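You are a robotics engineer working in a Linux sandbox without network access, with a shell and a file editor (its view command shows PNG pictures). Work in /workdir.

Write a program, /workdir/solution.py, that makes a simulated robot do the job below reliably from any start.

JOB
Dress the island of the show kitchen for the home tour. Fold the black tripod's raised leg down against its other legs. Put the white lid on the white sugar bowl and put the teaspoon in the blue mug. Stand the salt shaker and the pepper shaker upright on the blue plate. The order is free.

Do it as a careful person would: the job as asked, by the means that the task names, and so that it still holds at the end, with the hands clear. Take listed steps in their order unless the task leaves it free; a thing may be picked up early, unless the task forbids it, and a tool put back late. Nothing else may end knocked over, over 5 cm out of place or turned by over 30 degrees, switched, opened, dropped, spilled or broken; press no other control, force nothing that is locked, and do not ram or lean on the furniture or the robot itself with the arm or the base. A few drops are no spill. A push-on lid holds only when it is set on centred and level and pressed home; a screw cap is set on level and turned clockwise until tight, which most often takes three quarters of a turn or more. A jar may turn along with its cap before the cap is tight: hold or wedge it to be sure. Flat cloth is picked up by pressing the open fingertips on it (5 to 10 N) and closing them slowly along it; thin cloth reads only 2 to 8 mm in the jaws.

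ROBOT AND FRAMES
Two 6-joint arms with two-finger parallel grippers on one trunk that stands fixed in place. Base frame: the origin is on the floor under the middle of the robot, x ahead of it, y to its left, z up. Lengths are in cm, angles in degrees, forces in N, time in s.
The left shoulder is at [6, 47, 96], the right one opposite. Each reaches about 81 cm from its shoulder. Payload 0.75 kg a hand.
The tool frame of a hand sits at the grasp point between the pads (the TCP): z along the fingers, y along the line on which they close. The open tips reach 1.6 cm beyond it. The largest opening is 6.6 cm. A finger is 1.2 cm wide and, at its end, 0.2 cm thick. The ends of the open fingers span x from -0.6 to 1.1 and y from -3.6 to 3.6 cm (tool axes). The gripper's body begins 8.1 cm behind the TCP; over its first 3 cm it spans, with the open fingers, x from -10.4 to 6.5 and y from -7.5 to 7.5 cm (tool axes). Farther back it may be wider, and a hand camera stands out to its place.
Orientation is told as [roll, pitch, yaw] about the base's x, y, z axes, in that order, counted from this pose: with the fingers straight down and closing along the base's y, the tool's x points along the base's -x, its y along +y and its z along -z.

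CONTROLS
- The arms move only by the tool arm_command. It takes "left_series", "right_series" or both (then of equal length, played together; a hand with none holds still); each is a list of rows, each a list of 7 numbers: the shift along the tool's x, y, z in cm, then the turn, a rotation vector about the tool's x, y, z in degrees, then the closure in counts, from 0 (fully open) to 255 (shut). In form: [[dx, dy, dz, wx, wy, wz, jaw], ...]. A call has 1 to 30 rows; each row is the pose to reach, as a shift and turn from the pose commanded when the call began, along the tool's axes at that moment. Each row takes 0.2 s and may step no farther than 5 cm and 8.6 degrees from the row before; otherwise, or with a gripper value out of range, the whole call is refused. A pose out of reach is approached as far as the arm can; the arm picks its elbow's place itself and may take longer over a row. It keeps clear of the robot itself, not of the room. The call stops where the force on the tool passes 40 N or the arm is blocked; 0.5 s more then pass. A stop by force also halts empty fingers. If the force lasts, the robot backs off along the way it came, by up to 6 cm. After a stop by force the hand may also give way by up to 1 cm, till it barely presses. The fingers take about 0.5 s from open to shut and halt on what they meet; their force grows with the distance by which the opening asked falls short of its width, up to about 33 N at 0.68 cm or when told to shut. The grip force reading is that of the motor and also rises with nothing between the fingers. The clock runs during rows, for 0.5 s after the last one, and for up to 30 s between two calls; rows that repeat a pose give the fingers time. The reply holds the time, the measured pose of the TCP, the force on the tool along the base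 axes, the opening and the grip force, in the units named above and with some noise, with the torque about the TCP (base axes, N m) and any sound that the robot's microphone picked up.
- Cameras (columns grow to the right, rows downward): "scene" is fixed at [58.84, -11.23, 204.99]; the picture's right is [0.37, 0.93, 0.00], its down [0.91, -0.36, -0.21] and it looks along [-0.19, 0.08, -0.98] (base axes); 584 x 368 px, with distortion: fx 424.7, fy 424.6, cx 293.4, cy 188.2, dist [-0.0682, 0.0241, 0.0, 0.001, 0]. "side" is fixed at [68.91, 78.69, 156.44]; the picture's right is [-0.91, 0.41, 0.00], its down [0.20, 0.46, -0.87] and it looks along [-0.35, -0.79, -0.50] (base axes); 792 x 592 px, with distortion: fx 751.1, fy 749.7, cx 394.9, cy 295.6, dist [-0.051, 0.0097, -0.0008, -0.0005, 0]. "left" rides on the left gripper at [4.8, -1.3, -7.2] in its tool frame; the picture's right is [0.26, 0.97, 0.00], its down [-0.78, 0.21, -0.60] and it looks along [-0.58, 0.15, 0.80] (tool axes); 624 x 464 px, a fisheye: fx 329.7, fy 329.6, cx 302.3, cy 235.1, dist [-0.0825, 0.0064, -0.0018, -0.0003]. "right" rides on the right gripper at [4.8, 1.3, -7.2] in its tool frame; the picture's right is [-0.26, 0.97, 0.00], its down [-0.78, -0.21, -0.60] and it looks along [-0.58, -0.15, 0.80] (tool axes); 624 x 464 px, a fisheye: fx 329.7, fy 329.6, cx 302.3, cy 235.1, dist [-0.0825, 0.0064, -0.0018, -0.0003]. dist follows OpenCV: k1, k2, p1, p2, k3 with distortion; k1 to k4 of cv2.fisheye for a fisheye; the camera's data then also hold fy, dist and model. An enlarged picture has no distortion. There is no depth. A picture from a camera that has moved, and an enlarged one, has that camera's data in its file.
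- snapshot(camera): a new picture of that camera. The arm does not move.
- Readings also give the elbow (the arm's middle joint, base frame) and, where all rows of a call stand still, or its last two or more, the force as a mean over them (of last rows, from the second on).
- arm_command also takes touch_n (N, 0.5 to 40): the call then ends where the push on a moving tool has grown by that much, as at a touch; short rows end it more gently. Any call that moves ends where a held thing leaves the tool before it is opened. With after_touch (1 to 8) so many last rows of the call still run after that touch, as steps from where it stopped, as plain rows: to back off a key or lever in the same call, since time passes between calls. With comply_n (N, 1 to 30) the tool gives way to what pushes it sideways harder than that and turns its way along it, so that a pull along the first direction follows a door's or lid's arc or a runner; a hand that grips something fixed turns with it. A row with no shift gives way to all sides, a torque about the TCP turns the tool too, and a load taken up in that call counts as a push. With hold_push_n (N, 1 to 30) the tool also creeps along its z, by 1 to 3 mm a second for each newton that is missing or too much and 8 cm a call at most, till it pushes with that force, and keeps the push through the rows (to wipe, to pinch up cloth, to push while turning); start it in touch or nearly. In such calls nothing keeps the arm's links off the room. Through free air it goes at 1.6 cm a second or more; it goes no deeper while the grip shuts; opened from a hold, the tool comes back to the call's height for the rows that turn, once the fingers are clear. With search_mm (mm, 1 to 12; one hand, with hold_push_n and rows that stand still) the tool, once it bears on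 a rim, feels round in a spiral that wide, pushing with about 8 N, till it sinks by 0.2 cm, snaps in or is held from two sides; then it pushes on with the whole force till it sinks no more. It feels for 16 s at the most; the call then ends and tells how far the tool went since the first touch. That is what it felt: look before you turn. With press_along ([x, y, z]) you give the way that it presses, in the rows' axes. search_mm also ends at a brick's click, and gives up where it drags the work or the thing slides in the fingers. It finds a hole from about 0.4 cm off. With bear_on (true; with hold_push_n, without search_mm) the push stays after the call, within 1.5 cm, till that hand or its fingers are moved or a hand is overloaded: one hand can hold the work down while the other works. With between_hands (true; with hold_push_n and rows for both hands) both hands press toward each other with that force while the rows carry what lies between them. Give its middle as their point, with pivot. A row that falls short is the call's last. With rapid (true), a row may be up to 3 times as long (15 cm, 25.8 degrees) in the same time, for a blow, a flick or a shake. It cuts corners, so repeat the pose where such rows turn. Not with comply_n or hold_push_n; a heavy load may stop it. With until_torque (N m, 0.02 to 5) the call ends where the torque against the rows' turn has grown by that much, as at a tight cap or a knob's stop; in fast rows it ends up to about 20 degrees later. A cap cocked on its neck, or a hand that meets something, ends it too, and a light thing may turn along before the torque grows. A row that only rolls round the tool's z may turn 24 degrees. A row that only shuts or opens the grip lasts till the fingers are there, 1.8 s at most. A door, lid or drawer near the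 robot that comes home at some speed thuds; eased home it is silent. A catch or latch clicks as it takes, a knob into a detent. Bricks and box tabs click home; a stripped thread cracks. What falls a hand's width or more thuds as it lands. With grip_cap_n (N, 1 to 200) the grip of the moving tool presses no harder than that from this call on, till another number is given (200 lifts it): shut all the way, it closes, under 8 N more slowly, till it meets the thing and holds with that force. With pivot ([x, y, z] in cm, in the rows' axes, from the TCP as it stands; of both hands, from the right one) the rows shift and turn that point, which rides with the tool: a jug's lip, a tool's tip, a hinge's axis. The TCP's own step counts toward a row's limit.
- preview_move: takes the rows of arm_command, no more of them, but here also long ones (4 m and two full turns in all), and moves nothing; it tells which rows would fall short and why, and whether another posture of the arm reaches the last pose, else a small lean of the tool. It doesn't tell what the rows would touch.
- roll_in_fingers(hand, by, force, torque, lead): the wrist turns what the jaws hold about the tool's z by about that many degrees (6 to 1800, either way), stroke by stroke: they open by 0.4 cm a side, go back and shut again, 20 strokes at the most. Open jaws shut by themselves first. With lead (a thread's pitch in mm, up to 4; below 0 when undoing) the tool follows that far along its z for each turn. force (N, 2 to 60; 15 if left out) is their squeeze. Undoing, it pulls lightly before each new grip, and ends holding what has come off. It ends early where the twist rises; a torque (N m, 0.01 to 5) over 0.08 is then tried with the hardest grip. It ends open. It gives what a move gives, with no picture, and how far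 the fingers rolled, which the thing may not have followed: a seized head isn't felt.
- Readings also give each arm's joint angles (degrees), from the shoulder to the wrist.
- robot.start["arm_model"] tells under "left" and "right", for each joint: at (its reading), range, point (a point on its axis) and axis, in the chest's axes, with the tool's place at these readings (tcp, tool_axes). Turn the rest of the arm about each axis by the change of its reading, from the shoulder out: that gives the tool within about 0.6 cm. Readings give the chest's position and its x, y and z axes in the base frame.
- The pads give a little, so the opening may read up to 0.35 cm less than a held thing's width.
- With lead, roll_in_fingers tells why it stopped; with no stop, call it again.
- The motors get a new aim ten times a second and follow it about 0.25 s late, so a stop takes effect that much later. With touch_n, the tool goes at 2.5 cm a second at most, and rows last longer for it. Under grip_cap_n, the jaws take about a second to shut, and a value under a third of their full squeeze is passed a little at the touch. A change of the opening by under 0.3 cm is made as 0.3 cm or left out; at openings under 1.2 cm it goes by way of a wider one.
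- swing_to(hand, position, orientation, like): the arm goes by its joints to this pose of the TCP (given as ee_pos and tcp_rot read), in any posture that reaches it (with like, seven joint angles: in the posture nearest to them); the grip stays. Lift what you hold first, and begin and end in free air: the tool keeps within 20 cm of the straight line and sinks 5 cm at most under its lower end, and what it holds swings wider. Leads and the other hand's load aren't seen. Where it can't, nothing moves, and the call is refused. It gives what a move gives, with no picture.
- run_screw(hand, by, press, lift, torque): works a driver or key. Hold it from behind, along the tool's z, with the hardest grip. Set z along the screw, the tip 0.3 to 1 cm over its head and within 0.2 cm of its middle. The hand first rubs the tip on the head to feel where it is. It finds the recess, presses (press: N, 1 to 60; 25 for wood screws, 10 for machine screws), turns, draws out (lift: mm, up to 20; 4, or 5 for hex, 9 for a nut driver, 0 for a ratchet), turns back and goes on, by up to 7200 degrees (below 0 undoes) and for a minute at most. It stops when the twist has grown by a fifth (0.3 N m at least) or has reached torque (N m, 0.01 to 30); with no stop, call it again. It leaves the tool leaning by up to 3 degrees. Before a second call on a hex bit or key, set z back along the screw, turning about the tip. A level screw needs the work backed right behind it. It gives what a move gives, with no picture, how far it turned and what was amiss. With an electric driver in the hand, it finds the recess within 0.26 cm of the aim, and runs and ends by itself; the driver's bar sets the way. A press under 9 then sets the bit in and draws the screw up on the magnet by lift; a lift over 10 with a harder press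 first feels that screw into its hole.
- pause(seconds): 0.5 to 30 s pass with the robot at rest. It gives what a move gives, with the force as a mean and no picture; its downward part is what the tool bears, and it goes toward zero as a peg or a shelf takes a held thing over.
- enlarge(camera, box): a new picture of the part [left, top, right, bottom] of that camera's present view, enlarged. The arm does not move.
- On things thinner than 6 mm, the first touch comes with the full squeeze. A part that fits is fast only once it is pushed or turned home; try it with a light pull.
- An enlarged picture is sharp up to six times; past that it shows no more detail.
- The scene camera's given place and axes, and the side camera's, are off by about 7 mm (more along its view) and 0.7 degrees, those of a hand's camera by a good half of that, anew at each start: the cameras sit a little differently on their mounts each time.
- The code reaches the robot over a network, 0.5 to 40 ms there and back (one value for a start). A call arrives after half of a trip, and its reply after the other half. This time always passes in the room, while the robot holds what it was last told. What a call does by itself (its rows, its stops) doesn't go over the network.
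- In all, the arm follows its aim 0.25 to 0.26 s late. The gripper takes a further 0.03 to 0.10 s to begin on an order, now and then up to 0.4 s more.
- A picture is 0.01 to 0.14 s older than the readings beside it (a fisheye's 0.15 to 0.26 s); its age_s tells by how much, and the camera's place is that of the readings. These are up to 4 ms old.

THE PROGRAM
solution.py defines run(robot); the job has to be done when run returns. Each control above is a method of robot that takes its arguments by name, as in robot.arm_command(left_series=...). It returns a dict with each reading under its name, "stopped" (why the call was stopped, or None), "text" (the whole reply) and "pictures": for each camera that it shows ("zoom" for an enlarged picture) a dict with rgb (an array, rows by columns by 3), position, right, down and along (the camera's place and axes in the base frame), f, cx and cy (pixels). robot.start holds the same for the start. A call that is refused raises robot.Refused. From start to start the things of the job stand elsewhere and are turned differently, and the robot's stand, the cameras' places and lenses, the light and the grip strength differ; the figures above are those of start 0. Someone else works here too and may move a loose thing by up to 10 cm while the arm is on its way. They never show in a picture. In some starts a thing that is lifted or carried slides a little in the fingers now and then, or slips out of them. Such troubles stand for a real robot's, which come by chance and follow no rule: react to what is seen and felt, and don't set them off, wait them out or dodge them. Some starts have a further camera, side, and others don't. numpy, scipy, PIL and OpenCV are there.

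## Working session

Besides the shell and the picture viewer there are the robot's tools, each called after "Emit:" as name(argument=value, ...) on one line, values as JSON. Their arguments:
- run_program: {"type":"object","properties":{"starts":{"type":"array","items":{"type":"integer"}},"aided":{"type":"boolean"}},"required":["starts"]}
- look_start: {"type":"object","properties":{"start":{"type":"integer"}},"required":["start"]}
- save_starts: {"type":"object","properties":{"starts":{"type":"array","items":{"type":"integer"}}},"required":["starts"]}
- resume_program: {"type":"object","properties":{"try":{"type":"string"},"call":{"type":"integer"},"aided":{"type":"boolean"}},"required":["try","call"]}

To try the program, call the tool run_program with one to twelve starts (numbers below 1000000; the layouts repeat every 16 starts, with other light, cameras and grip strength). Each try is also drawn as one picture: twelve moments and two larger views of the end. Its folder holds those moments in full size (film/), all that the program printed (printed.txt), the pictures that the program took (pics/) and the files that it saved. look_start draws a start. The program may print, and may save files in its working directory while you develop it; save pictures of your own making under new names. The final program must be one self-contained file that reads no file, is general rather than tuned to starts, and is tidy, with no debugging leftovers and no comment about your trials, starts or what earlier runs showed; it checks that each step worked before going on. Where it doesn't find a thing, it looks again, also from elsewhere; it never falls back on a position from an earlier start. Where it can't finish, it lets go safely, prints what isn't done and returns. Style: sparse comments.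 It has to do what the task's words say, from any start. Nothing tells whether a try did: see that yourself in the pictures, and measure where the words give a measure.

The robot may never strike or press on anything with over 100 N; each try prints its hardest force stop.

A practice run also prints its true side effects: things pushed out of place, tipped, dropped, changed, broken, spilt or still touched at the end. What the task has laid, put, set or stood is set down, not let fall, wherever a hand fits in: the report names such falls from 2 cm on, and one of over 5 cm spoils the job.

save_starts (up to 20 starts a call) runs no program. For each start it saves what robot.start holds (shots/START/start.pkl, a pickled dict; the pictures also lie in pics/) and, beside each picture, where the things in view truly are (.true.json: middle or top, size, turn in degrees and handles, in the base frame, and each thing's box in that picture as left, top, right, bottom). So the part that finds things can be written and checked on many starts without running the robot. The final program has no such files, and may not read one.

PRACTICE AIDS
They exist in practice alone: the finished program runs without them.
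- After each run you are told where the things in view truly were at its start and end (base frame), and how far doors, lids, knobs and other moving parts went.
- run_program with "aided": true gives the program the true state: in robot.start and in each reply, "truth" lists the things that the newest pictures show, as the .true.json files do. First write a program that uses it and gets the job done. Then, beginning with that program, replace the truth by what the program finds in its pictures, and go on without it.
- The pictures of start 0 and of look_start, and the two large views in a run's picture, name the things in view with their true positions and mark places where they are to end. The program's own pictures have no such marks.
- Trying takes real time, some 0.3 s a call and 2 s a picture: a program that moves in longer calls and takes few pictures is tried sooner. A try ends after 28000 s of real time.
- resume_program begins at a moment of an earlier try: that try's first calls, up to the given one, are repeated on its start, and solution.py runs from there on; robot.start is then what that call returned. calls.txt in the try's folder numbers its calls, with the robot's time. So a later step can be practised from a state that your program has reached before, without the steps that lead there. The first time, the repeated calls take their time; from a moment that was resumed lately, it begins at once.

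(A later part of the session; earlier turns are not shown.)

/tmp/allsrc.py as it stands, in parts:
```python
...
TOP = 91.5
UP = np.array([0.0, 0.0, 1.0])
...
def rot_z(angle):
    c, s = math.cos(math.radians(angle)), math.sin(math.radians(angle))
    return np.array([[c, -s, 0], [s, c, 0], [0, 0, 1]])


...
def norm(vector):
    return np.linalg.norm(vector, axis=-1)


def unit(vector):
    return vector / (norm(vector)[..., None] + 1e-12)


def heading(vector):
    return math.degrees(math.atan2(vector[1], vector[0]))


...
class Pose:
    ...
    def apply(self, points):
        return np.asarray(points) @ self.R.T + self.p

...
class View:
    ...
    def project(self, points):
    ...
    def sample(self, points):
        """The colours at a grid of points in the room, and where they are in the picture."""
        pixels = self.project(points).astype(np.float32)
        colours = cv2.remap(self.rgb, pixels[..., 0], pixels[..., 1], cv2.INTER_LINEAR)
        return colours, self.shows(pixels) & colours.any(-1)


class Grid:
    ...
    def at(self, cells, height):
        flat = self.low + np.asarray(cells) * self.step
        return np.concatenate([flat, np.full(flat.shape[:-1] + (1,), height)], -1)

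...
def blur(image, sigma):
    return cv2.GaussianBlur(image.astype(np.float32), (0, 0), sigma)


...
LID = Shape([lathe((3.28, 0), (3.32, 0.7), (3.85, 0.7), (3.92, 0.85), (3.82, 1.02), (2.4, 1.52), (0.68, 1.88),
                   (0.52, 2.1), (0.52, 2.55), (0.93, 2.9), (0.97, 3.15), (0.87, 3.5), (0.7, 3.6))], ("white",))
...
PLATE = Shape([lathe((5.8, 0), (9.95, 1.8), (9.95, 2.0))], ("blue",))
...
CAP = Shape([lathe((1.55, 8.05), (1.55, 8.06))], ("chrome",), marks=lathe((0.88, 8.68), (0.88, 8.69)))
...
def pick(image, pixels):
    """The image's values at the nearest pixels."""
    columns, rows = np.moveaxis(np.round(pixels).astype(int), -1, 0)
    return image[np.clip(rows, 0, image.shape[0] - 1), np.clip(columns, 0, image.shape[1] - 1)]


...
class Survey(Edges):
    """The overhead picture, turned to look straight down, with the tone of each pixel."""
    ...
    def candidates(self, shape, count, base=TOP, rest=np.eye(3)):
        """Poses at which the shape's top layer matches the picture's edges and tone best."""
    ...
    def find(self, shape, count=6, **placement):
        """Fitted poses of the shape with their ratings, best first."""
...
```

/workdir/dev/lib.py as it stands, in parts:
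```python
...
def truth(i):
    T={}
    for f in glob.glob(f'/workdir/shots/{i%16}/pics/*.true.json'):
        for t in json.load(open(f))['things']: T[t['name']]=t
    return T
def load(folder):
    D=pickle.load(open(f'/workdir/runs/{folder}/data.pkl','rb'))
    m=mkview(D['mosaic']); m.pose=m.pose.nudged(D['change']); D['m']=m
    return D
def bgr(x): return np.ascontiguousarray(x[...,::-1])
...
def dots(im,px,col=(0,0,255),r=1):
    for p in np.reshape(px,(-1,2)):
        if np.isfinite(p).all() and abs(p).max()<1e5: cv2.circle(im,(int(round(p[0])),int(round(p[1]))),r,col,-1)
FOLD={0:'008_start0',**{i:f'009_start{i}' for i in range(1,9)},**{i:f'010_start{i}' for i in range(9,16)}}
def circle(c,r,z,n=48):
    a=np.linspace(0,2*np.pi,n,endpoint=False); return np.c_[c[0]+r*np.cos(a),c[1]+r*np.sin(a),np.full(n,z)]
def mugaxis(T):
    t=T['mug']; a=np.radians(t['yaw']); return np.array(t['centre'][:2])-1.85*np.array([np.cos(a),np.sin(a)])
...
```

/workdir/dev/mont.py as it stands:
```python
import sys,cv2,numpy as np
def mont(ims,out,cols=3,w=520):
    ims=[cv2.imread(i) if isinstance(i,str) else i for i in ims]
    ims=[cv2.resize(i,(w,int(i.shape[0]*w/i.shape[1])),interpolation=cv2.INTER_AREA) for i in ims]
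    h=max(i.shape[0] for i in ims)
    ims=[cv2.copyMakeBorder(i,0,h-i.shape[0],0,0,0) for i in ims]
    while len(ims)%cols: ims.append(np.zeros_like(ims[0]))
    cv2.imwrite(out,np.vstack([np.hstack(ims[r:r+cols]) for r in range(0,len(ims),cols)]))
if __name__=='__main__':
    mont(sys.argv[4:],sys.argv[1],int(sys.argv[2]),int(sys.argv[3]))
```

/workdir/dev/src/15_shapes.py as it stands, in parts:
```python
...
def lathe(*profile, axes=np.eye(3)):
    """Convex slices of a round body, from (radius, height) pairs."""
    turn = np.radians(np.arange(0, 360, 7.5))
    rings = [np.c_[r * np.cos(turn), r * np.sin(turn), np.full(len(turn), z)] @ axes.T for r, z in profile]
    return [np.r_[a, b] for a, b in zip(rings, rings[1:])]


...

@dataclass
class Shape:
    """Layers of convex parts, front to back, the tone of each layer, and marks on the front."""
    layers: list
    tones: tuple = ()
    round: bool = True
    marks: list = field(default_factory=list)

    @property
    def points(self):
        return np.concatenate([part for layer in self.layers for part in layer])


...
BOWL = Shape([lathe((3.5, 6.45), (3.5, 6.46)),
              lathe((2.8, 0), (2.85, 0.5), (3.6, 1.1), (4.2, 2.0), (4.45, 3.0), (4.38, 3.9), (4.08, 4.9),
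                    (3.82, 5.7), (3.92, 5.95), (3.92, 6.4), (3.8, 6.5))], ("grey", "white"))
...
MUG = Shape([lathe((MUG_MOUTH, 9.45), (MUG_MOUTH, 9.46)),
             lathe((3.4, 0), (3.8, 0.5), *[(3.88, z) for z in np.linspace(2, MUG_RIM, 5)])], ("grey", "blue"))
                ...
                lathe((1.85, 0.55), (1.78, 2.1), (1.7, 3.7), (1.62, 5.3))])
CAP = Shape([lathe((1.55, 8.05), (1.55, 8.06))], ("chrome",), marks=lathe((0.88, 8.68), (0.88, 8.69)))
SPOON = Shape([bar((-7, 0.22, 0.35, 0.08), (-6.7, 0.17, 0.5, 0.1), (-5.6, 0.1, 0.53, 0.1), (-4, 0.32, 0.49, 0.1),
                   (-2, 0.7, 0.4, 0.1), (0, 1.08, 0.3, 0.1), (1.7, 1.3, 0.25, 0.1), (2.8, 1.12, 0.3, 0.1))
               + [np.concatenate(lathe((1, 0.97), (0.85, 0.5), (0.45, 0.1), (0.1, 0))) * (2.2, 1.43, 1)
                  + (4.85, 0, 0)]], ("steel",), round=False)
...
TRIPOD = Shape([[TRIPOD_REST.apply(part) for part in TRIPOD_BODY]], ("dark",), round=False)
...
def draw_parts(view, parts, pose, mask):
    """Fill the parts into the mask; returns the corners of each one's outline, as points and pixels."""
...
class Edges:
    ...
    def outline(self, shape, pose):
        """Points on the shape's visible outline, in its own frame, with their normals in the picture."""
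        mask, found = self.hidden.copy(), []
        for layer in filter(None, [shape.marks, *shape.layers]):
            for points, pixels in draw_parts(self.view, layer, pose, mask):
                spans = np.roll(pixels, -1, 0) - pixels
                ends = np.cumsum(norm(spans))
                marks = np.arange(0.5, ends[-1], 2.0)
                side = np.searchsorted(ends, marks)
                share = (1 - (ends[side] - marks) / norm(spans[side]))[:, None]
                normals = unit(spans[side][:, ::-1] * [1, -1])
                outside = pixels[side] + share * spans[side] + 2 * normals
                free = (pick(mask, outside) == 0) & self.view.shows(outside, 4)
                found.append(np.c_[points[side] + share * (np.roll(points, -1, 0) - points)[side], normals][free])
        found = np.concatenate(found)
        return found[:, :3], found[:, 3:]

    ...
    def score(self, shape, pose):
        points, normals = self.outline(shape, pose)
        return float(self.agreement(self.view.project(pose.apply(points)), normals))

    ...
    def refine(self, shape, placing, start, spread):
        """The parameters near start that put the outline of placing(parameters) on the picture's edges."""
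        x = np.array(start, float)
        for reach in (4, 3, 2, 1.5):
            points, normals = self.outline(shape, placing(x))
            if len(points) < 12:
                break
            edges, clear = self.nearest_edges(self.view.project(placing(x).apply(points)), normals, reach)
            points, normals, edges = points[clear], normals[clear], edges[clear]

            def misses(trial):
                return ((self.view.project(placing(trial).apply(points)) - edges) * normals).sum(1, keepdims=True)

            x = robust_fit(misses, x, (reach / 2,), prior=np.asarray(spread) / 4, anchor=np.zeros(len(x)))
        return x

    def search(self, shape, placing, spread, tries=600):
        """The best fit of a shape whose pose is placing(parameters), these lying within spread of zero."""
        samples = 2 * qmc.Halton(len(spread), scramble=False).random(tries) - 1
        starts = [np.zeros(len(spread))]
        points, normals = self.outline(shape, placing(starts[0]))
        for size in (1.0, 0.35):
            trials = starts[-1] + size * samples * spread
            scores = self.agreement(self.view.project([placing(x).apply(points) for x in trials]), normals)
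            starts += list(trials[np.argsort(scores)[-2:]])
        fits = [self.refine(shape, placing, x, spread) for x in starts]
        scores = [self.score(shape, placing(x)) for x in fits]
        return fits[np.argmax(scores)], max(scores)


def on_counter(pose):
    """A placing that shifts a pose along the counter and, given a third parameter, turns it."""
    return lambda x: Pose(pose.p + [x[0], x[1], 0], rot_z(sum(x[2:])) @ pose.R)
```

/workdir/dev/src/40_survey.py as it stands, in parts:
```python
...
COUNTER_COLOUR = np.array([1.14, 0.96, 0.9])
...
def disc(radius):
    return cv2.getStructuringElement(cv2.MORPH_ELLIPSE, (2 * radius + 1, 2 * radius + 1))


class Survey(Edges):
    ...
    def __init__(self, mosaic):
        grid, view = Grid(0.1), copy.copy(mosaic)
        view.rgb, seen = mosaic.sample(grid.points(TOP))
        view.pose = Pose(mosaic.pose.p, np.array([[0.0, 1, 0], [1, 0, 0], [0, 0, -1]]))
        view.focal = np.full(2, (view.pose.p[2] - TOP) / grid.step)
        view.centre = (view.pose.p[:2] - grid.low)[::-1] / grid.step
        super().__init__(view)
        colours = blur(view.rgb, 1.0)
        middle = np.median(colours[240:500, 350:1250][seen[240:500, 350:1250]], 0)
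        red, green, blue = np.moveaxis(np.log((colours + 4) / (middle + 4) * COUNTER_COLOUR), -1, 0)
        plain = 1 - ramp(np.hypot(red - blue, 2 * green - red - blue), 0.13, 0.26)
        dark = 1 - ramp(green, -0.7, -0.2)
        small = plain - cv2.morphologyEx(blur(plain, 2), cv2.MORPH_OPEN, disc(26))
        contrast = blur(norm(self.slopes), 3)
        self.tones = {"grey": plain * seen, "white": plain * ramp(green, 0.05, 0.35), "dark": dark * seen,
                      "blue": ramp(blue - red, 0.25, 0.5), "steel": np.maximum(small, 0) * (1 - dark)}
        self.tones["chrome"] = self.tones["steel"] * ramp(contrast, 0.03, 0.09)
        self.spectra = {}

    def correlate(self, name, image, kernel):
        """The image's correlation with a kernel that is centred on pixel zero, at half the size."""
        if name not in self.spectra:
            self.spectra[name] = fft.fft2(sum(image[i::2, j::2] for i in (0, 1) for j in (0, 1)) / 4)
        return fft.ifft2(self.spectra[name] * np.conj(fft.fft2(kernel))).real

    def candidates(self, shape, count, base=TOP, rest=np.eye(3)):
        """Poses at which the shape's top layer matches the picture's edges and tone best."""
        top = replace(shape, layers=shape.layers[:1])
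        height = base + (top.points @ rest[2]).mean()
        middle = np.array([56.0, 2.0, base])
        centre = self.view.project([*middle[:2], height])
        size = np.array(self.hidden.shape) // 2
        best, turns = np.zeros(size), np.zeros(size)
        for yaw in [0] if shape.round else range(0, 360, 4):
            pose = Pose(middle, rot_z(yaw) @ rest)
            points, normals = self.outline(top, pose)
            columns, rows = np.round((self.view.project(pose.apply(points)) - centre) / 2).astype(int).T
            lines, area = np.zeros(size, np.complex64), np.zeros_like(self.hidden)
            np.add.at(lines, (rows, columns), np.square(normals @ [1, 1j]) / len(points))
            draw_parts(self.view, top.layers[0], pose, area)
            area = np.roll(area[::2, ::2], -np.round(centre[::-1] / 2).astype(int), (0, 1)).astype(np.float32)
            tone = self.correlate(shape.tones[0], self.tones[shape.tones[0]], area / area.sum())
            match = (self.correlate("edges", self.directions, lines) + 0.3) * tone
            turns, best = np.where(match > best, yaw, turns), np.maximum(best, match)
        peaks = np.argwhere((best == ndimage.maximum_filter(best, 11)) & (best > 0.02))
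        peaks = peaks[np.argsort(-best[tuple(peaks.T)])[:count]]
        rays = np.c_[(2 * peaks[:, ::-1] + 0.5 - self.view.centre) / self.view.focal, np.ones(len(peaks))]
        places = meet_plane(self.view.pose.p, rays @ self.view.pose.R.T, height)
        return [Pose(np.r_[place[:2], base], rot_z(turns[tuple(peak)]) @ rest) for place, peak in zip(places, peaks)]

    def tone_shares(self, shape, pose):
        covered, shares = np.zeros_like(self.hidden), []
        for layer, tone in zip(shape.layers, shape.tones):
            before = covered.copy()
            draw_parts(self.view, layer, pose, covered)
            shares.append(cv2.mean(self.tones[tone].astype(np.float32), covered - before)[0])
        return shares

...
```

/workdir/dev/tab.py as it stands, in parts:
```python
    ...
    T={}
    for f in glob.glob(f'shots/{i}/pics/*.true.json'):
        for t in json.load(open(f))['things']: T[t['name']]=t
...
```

View /workdir/dev/m.png

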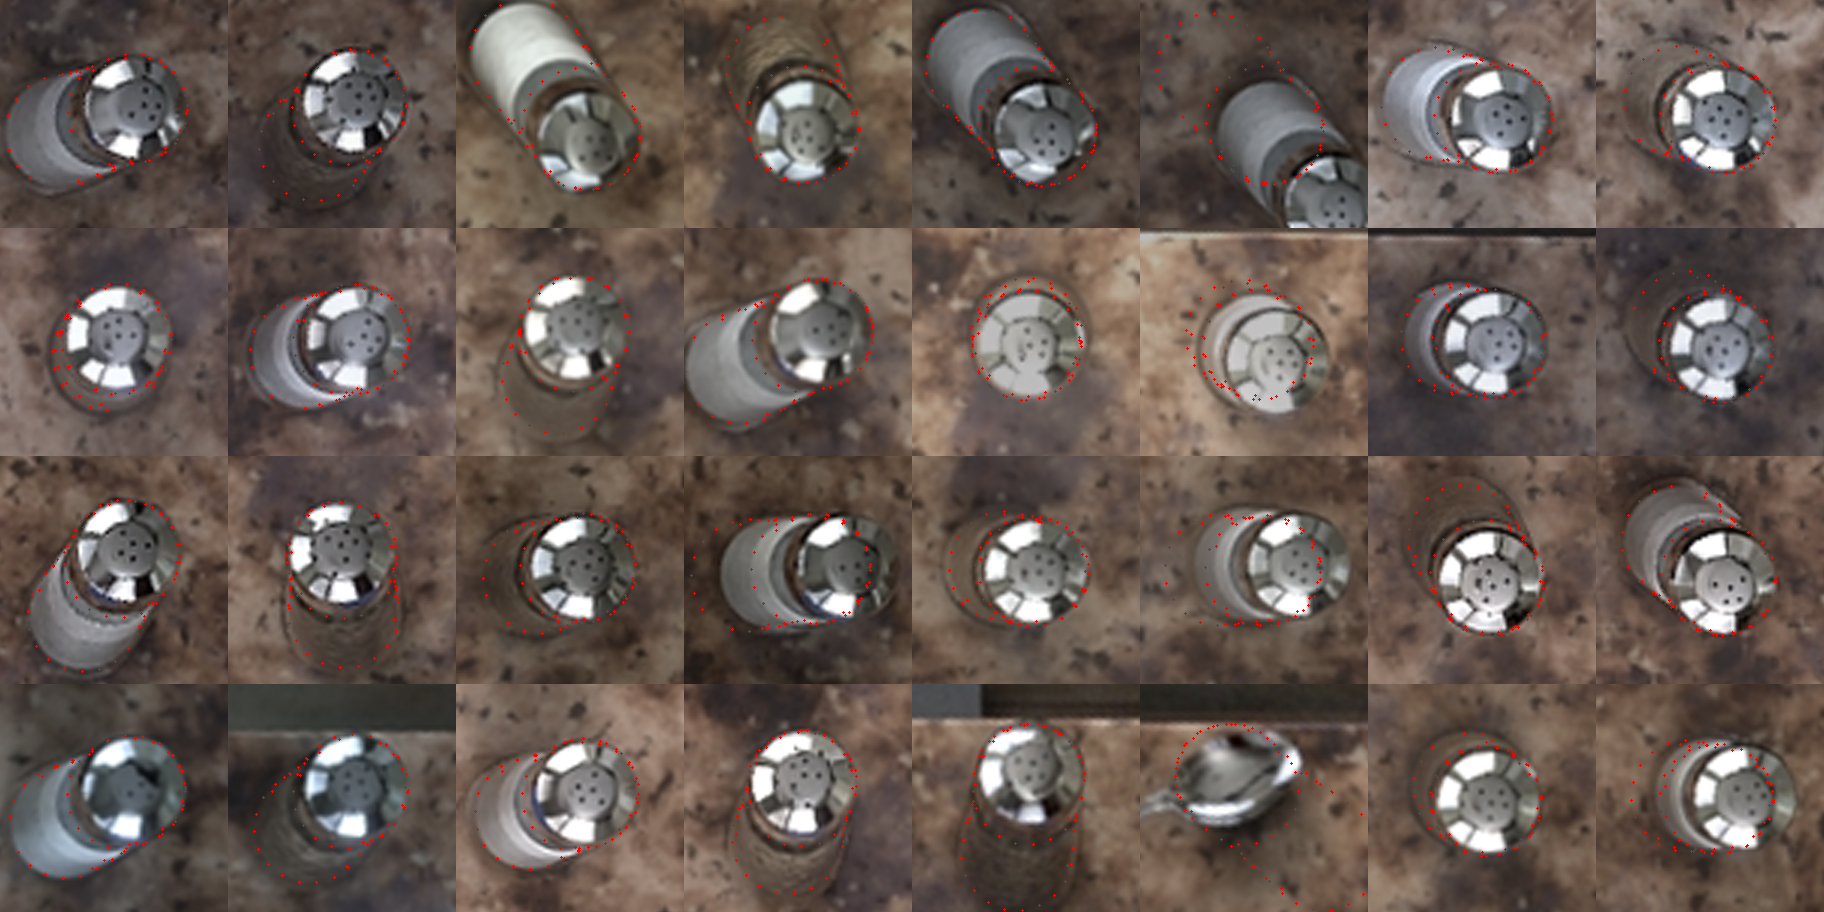

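```bash
cd /workdir; cat > /tmp/b.py <<'EOF'
import sys,time; sys.path.insert(0,'/workdir/dev')
from lib import *
import allsrc
def ring(r,z,n,radial):
    a=np.linspace(0,2*np.pi,n,endpoint=False); d=np.c_[np.cos(a),np.sin(a),0*a]
    return np.c_[r*d+z*UP, d if radial else np.cross(UP,d)]
sets={'inner':ring(0.82,8.68,40,False),'outer':ring(1.52,8.05,60,False),'spokes':np.r_[ring(1.05,8.5,50,True),ring(1.25,8.3,50,True)]}
g=np.arange(-2.5,2.51,0.1); off=np.array([[x,y,0] for x in g for y in g])
for i in range(16):
    D=load(FOLD[i]); T=truth(i); S=Survey(D['m']); 
    sl=S.slopes[...,:3]+1j*S.slopes[...,3:]; 
    fields={'a':S.directions,'b':np.square(sl).sum(-1)/(np.square(np.abs(sl)).sum(-1)+0.1**2)}
    tr=[np.array(T[n]['centre'][:2]) for n in ('salt shaker','pepper shaker')]
    C=S.candidates(CAP,10); res=[]
    for p in C:
        sc={}
        for k,m in sets.items():
            P=p.p+m[:,:3]; t=unit(S.view.project(P+0.01*m[:,3:])-S.view.project(P)); n=t[:,::-1]*[1,-1]
            sc[k]=(pick(fields[sys.argv[1]],S.view.project(P+off[:,None]))*np.square(n@[1,-1j])).real.mean(-1)
        tone=pick(blur(S.tones['steel'],7),S.view.project(p.p+off+8.3*UP))
        tot=(sc['inner']+sc['outer']+2*sc['spokes'])/4*tone; b=tot.argmax(); q=p.p+off[b]
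        if all(norm(q-r[1])>2 for r in res): res.append((tot[b],q,[sc[k][b] for k in sets]))
    res.sort(key=lambda r:-r[0])
    print(i,*[f"{r[0]:.2f}{np.array(r[2])}"+(f"*{min((r[1][:2]-t for t in tr),key=norm).round(1)}" if min(norm(r[1][:2]-t) for t in tr)<1.2 else str(r[1][:2].round())) for r in res[:3]])
EOF
python /tmp/b.py a; python /tmp/b.py b | cut -c1-130
```

```text
0 0.31[0.42 0.43 0.24]*[-0.   0.3] 0.31[0.25 0.66 0.22]*[0.  0.2] 0.12[0.33 0.22 0.05][ 46. -45.]
1 0.30[0.31 0.63 0.18]*[ 0.3 -0.1] 0.24[0.42 0.6  0.04]*[0.1 0.1] 0.13[0.38 0.18 0.08][ 40. -28.]
2 0.25[0.44 0.56 0.04]*[-0.2  0.3] 0.23[0.24 0.61 0.06]*[-0.1  0.4] 0.11[ 0.09  0.39 -0.  ][44. -8.]
3 0.25[0.4  0.48 0.11]*[0.1 0. ] 0.21[ 0.38  0.64 -0.04]*[ 0.3 -0.3] 0.14[ 0.46  0.35 -0.07][ 32. -14.]
4 0.38[0.58 0.65 0.18]*[0.2 0.4] 0.28[0.42 0.59 0.08]*[-0.   0.4] 0.12[0.15 0.06 0.13][ 66. -70.]
5 0.30[0.26 0.58 0.22]*[ 0.1 -0.2] 0.24[0.19 0.57 0.13]*[ 0.1 -0.2] 0.14[ 0.25  0.42 -0.03][ 34. -45.]
6 0.34[0.24 0.66 0.31]*[-0.1  0. ] 0.33[0.4  0.67 0.2 ]*[-0.2 -0.1] 0.13[0.39 0.09 0.1 ][ 39. -28.]
7 0.42[0.53 0.68 0.28]*[-0.  -0.4] 0.40[0.53 0.67 0.24]*[-0.  -0.4] 0.13[0.33 0.21 0.02][35. -9.]
8 0.32[0.36 0.58 0.23]*[-0.2  0.2] 0.31[0.42 0.58 0.18]*[-0.4  0.3] 0.13[0.19 0.28 0.05][ 39. -37.]
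9 0.29[0.41 0.48 0.2 ]*[-0.  -0.3] 0.21[0.46 0.44 0.04]*[ 0.  -0.4] 0.14[0.19 0.17 0.1 ][ 60. -63.]
10 0.35[0.27 0.56 0.33]*[-0.4  0.5] 0.34[0.21 0.62 0.3 ]*[-0.1  0.4] 0.12[0.26 0.13 0.11][ 61. -65.]
11 0.34[0.36 0.67 0.21]*[ 0.1 -0.1] 0.32[0.37 0.69 0.17]*[ 0.1 -0.1] 0.10[0.31 0.2  0.05][ 47. -12.]
12 0.33[0.49 0.55 0.16]*[-0.2  0.1] 0.30[0.57 0.69 0.04]*[-0.1  0. ] 0.16[0.27 0.14 0.2 ][35. -7.]
13 0.33[0.4  0.7  0.15]*[0.7 0.1] 0.26[0.48 0.51 0.05]*[ 0.9 -0.1] 0.13[ 0.11 -0.    0.28][ 55. -69.]
14 0.23[0.22 0.69 0.09]*[0.7 0.1] 0.22[ 0.65  0.55 -0.05]*[ 0.6 -0. ] 0.13[0.1  0.11 0.22][ 56. -57.]
15 0.35[0.23 0.7  0.3 ]*[0.1 0.1] 0.34[0.35 0.64 0.24]*[0.1 0. ] 0.13[0.13 0.13 0.21][ 55. -59.]
0 0.27[0.31 0.36 0.23]*[-0.   0.3] 0.26[0.22 0.54 0.2 ]*[0.  0.2] 0.12[0.31 0.16 0.07][ 46. -45.]
1 0.25[0.22 0.59 0.14]*[ 0.3 -0.1] 0.19[0.32 0.47 0.03]*[0.1 0.1] 0.11[0.17 0.11 0.13][41. 34.]
2 0.20[0.24 0.54 0.04]*[-0.2  0.4] 0.19[0.21 0.5  0.05]*[-0.1  0.4] 0.08[ 0.04  0.34 -0.01][44. -8.]
3 0.23[0.35 0.4  0.11]*[0.1 0. ] 0.19[0.29 0.52 0.01]*[ 0.3 -0.3] 0.12[0.34 0.13 0.03][ 55. -49.]
4 0.32[0.45 0.56 0.16]*[0.2 0.4] 0.24[0.33 0.48 0.09]*[-0.   0.4] 0.11[0.11 0.13 0.1 ][ 66. -69.]
5 0.26[0.24 0.45 0.2 ]*[ 0.  -0.3] 0.21[0.21 0.49 0.11]*[-0.  -0.2] 0.12[0.21 0.31 0.01][ 34. -45.]
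6 0.27[0.32 0.56 0.15]*[-0.2 -0.1] 0.26[0.15 0.55 0.22]*[-0.1  0. ] 0.10[0.33 0.07 0.04][ 39. -28.]
7 0.36[0.44 0.58 0.25]*[-0.  -0.4] 0.34[0.44 0.61 0.2 ]*[-0.  -0.4] 0.11[ 0.25  0.29 -0.03][35. -9.]
8 0.28[0.32 0.5  0.19]*[-0.2  0.2] 0.26[0.36 0.49 0.15]*[-0.4  0.3] 0.11[0.32 0.13 0.06][ 62. -65.]
9 0.24[0.33 0.42 0.16]*[-0.  -0.3] 0.20[0.35 0.4  0.08]*[ 0.  -0.4] 0.12[0.07 0.05 0.2 ][ 59. -64.]
10 0.30[0.22 0.51 0.26]*[-0.4  0.4] 0.29[0.22 0.51 0.24]*[-0.2  0.4] 0.12[0.36 0.14 0.03][ 61. -63.]
11 0.31[0.31 0.64 0.19]*[ 0.1 -0.1] 0.27[0.29 0.62 0.13]*[ 0.1 -0.1] 0.08[ 0.32  0.1  -0.  ][ 48. -13.]
12 0.27[0.38 0.44 0.15]*[-0.2  0.1] 0.26[0.45 0.62 0.06]*[-0.1  0. ] 0.13[ 0.27 -0.08  0.2 ][ 54. -39.]
13 0.31[0.48 0.57 0.13]*[0.7 0. ] 0.21[0.43 0.35 0.05]*[ 0.8 -0.2] 0.11[0.41 0.12 0.04][ 42. -29.]
14 0.21[0.22 0.6  0.09]*[0.7 0.1] 0.20[ 0.53  0.48 -0.  ]*[ 0.6 -0. ] 0.11[0.18 0.16 0.11][ 57. -58.]
15 0.30[0.27 0.6  0.21]*[0.1 0. ] 0.29[0.21 0.59 0.24]*[0.1 0.1] 0.11[0.12 0.06 0.18][ 55. -59.]
```

```bash
cd /workdir; cat > /tmp/b.py <<'EOF'
import sys,time; sys.path.insert(0,'/workdir/dev')
from lib import *
ims=[]; prof=[]
for i in range(16):
    D=load(FOLD[i]); T=truth(i); S=Survey(D['m']); 
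    lid=S.find(LID,2)[0][2].p[:2]; pl=S.find(PLATE,1)[0][2].p[:2]
    tl=np.array(T['sugar bowl lid']['centre'][:2]); 
    tp=[t.get('centre',t.get('top'))[:2] for f in glob.glob(f'shots/{i}/pics/*.true.json') for t in json.load(open(f))['things'] if t['name']=='side plate']
    tp=np.array(min(tp,key=lambda t:norm(t-pl)))
    R=rot_z(heading(pl-lid)-heading(tp-tl))[:2,:2]; t=(pl+lid)/2-R@(tp+tl)/2
    json.dump([R.tolist(),t.tolist()],open(f'runs/{FOLD[i]}/gauge.json','w'))
    for n in ('salt shaker','pepper shaker'):
        c=R@T[n]['centre'][:2]+t
        g=np.arange(-2.2,2.2,0.02); G=np.dstack([*np.meshgrid(g,g,indexing='ij'),np.zeros((220,220))])+np.r_[c,TOP+8.2]
        im=bgr(S.view.sample(G)[0]); 
        for r in (0.85,1.55): dots(im,circle((110,110),r/0.02,0,16)[:,:2])
        ims.append(im)
        L=np.log(S.view.rgb[...,1]+20.); 
        prof.append([[ (lambda v:(v.mean(),v.std()))(pick(L,S.view.project(circle(c,r,TOP+8.2,64))))] for r in np.arange(0.1,2.2,0.1)])
mont(ims,'/workdir/dev/m.png',8,200)
P=np.array(prof)[:,:,0]; P[...,0]-=P[:,:5,0].mean(1,keepdims=True)
print(P[...,0].mean(0),P[...,0].std(0),P[...,1].mean(0),sep='\n')
EOF
python /tmp/b.py
```

```text
[-0.   -0.    0.    0.   -0.    0.02  0.03 -0.05 -0.09  0.03  0.11  0.09  0.08  0.07  0.   -0.24 -0.39 -0.35 -0.34 -0.35 -0.34]
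[0.05 0.04 0.04 0.02 0.03 0.06 0.07 0.08 0.13 0.1  0.11 0.12 0.12 0.13 0.12 0.13 0.17 0.14 0.14 0.15 0.15]
[0.13 0.15 0.14 0.15 0.18 0.2  0.22 0.28 0.35 0.45 0.45 0.45 0.46 0.47 0.4  0.27 0.22 0.19 0.19 0.2  0.2 ]
```

View /workdir/dev/m.png

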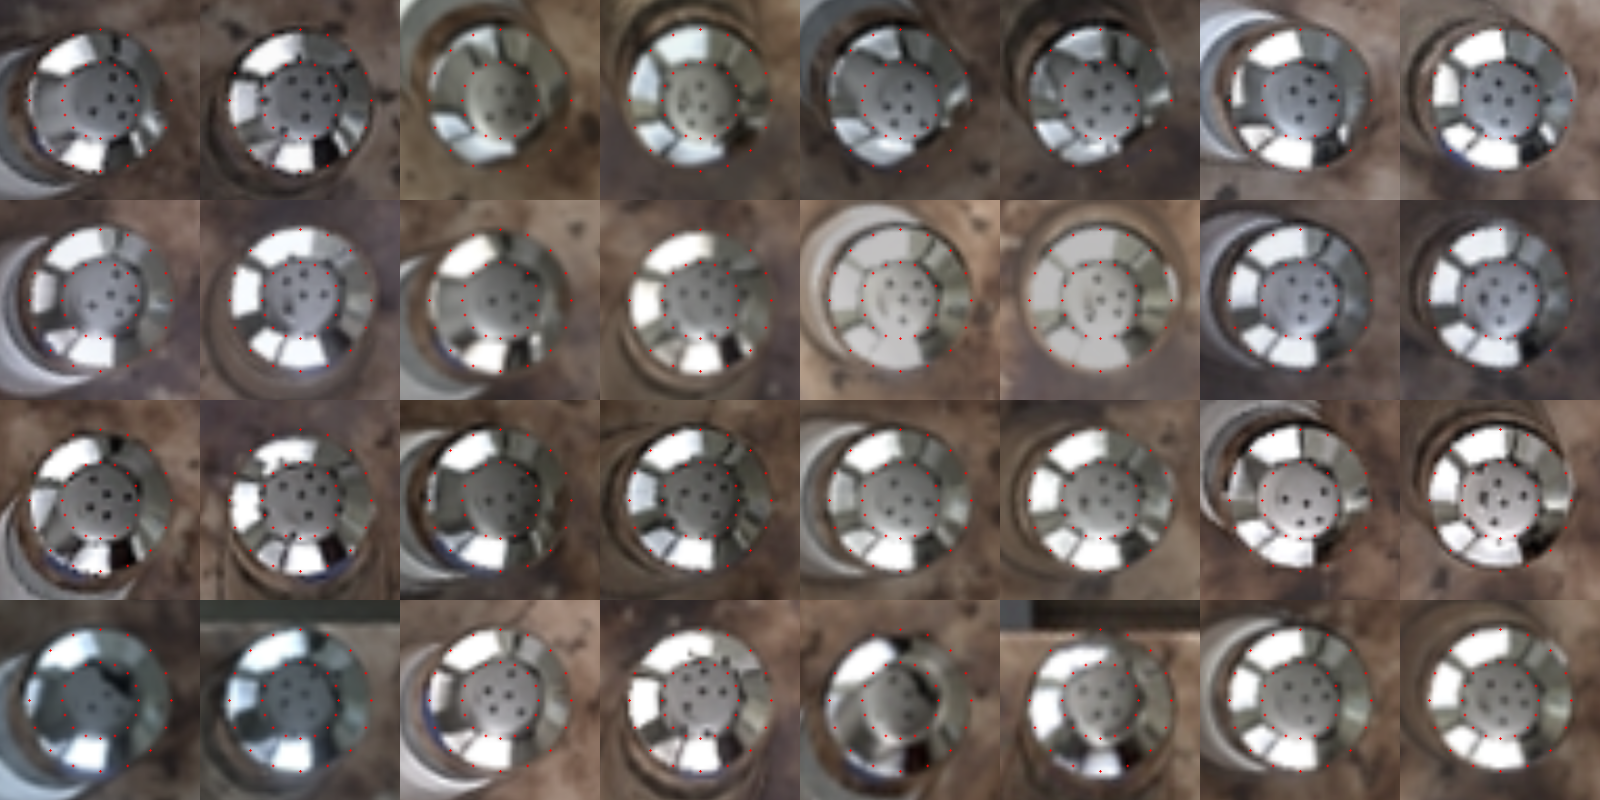

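```bash
cd /workdir; python - <<'EOF'
p='/workdir/dev/src/15_shapes.py'; s=open(p).read()
s=s.replace('''CAP = Shape([lathe((1.55, 8.05), (1.55, 8.06))], ("chrome",), marks=lathe((0.88, 8.68), (0.88, 8.69)))
''','''# From above, a cap mirrors the room in radial sectors round a plain middle.
CAP = Shape([lathe((1.52, 8.1), (1.52, 8.11))], ("chrome",),
            marks=np.r_[strokes(0.8, 8.55, 90), strokes(1.15, 8.35, 0), strokes(1.3, 8.2, 0)])
''')
s=s.replace('''@dataclass
class Shape:
    """Layers of convex parts, front to back, the tone of each layer, and marks on the front."""''','''def strokes(radius, height, slant):
    """Short strokes round a circle, at a slant to its radius."""
    return np.array([[rot_z(a) @ [radius, 0, height], rot_z(a + slant)[:, 0]] for a in range(0, 360, 10)])


@dataclass
class Shape:
    """Layers of convex parts, front to back, the tone of each layer, and marks (point, direction)."""''')
s=s.replace("marks: list = field(default_factory=list)","marks: np.ndarray = None")
s=s.replace("for layer in filter(None, [shape.marks, *shape.layers]):","for layer in shape.layers:")
s=s.replace('''        found = np.concatenate(found)
''','''        if shape.marks is not None:
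            points, directions = shape.marks[:, 0], shape.marks[:, 1]
            spans = self.view.project(pose.apply(points + 0.01 * directions)) - self.view.project(pose.apply(points))
            found.append(np.c_[points, unit(spans[:, ::-1] * [1, -1])])
        found = np.concatenate(found)
''')
s=s.replace('''        for reach in (4, 3, 2, 1.5):
            points, normals = self.outline(shape, placing(x))''','''        for reach in (3, 2, 1.5):
            points, normals = self.outline(replace(shape, marks=None), placing(x))''')
s=s.replace('''        fits = [self.refine(shape, placing, x, spread) for x in starts]
''','''        fits = [self.refine(shape, placing, x, spread) for x in starts] + starts[-1:]
''')
open(p,'w').write(s)
p='/workdir/dev/src/40_survey.py'; s=open(p).read()
a=s.index("            lines, area = np.zeros"); b=s.index("            match = (")
s=s[:a]+'''            lines = np.zeros(size, np.complex64)
            np.add.at(lines, (rows, columns), np.square(normals @ [1, 1j]) / len(points))
            area = np.roll(self.tone_weights(top, pose)[0][::2, ::2], -np.round(centre[::-1] / 2).astype(int), (0, 1))
            tone = np.maximum(self.correlate(shape.tones[0], self.tones[shape.tones[0]], 4 * area), 0)
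'''+s[b:]
a=s.index("    def tone_shares")
s=s[:a]+'''    def tone_weights(self, shape, pose):
        """For each layer, weights that average over it; what surrounds a small thing counts against it."""
        covered, weights = np.zeros_like(self.hidden), []
        for layer in shape.layers:
            before = covered.copy()
            draw_parts(self.view, layer, pose, covered)
            weights.append((covered - before) / np.float32(cv2.countNonZero(covered - before) + 1))
        if shape.tones[0] in ("steel", "chrome"):
            band = cv2.dilate(covered, disc(6)) - cv2.dilate(covered, disc(2))
            weights[0] -= band / np.float32(cv2.countNonZero(band) + 1)
        return weights

    def rating(self, shape, pose):
        shares = [np.vdot(self.tones[tone], w) for tone, w in zip(shape.tones, self.tone_weights(shape, pose))]
        return self.score(shape, pose) * min(shares)

    def find(self, shape, count=6, **placement):
        """Fitted poses of the shape with their ratings, best first."""
        found = []
        for pose in self.candidates(shape, count, **placement):
            x, _ = self.search(shape, on_counter(pose), [0.6, 0.6] if shape.round else [0.6, 0.6, 4], tries=150)
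            pose = on_counter(pose)(x)
            found.append((self.rating(shape, pose), pose))
        return sorted(found, key=lambda entry: -entry[0])
'''
s=s.replace("np.log((colours + 4) / (middle + 4) * COUNTER_COLOUR)","np.log((colours + 4) / (middle + 4) * COUNTER_COLOUR, dtype=np.float32)")
open(p,'w').write(s)
EOF
cat >> dev/lib.py <<'EOF'
def gauge(i):
    R,t=json.load(open(f'/workdir/runs/{FOLD[i%16]}/gauge.json')); return lambda c:np.array(R)@np.array(c)[:2]+t
EOF
cat > /tmp/a.py <<'EOF'
import sys,time; sys.path.insert(0,'/workdir/dev')
from lib import *
t0=time.time()
for i in range(16):
    D=load(FOLD[i]); T=truth(i); S=Survey(D['m']); g=gauge(i); out=[]
    c=lambda n:g(T[n]['centre'])
    leg=np.array(T['third tripod leg']['pivot'])
    for sh,tr,k in ((LID,[c('sugar bowl lid')],2),(BOWL,[c('sugar bowl')],2),(MUG,[g(mugaxis(T))],2),(CAP,[c('salt shaker'),c('pepper shaker')],3),(SPOON,[c('teaspoon')],2),(TRIPOD,[g(leg+[0.03,0.2,0])],2)):
        F=S.find(sh); K=[]
        for r,p in F:
            if all(norm(p.p-q.p)>2 for _,q in K): K.append((r,p))
        out.append(' '.join(f"{r:.2f}"+(f"*{10*min(norm(p.p[:2]-t) for t in tr):.0f}" if min(norm(p.p[:2]-t) for t in tr)<1.2 else '') for r,p in K[:k]))
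    print(i,' | '.join(out),round(heading(K[0][1].R[:,0]),1))
print(time.time()-t0)
EOF
python /tmp/a.py
```

```text
0 0.97*0 0.19 | 0.95*0 0.11 | 0.53*1 0.01 | 0.37*1 0.28*0 0.06 | 0.61*1 0.17 | 0.67*2 0.39 6.5
1 0.98*0 0.28 | 0.89*2 0.10 | 0.69*1 0.00 | 0.31*1 0.22*1 0.06 | 0.60*1 0.15 | 0.55*0 0.42 7.1
2 0.97*0 0.23 | 0.90*1 0.15 | 0.59*1 0.00 | 0.28*1 0.25*1 0.09 | 0.61*1 0.13 | 0.55*1 0.42 7.1
3 0.93*0 0.18 | 0.90*0 0.22 | 0.54*1 0.03 | 0.36*0 0.20*1 0.13 | 0.64*1 0.28 | 0.65*1 0.46 6.3
4 0.98*1 0.15 | 0.92*1 0.11 | 0.61*2 0.00 | 0.41*0 0.25*1 0.08 | 0.68*1 0.22 | 0.64*2 0.40 6.7
5 0.98*0 0.16 | 0.94*1 0.12 | 0.60*1 0.00 | 0.35*1 0.25*1 0.11 | 0.68*0 0.15 | 0.63*4 0.47 6.5
6 0.94*0 0.22 | 0.85*0 0.09 | 0.61*1 0.00 | 0.37*0 0.25*0 0.04 | 0.59*1 0.13 | 0.60*0 0.42 6.3
7 0.97*0 0.21 | 0.84*1 0.10 | 0.46*1 0.00 | 0.38*1 0.28*1 0.09 | 0.73*1 0.19 | 0.64*0 0.41 6.1
8 0.97*0 0.22 | 0.91*0 0.08 | 0.60*1 0.00 | 0.35*2 0.32*1 0.12 | 0.68*1 0.15 | 0.62*1 0.32 6.6
9 0.98*0 0.17 | 0.92*0 0.14 | 0.51*0 0.02 | 0.38*0 0.19*1 0.10 | 0.48*3 0.16 | 0.66*1 0.40 6.3
10 0.98*0 0.17 | 0.91*1 0.21 | 0.48*0 0.01 | 0.42*0 0.30*1 0.06 | 0.65*0 0.30 | 0.65*2 0.41 6.7
11 0.98*0 0.26 | 0.89*0 0.19 | 0.65*1 0.00 | 0.47*1 0.31*1 0.09 | 0.58*2 0.13 | 0.55*1 0.47 6.4Traceback (most recent call last):
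  File "/tmp/a.py", line 8, in <module>
    for sh,tr,k in ((LID,[c('sugar bowl lid')],2),(BOWL,[c('sugar bowl')],2),(MUG,[g(mugaxis(T))],2),(CAP,[c('salt shaker'),c('pepper shaker')],3),(SPOON,[c('teaspoon')],2),(TRIPOD,[g(leg+[0.03,0.2,0])],2)):
                                                                                     ~~~~~~~^^^
  File "/workdir/dev/lib.py", line 34, in mugaxis
    t=T['mug']; a=np.radians(t['yaw']); return np.array(t['centre'][:2])-1.85*np.array([np.cos(a),np.sin(a)])
      ~^^^^^^^
KeyError: 'mug'
```

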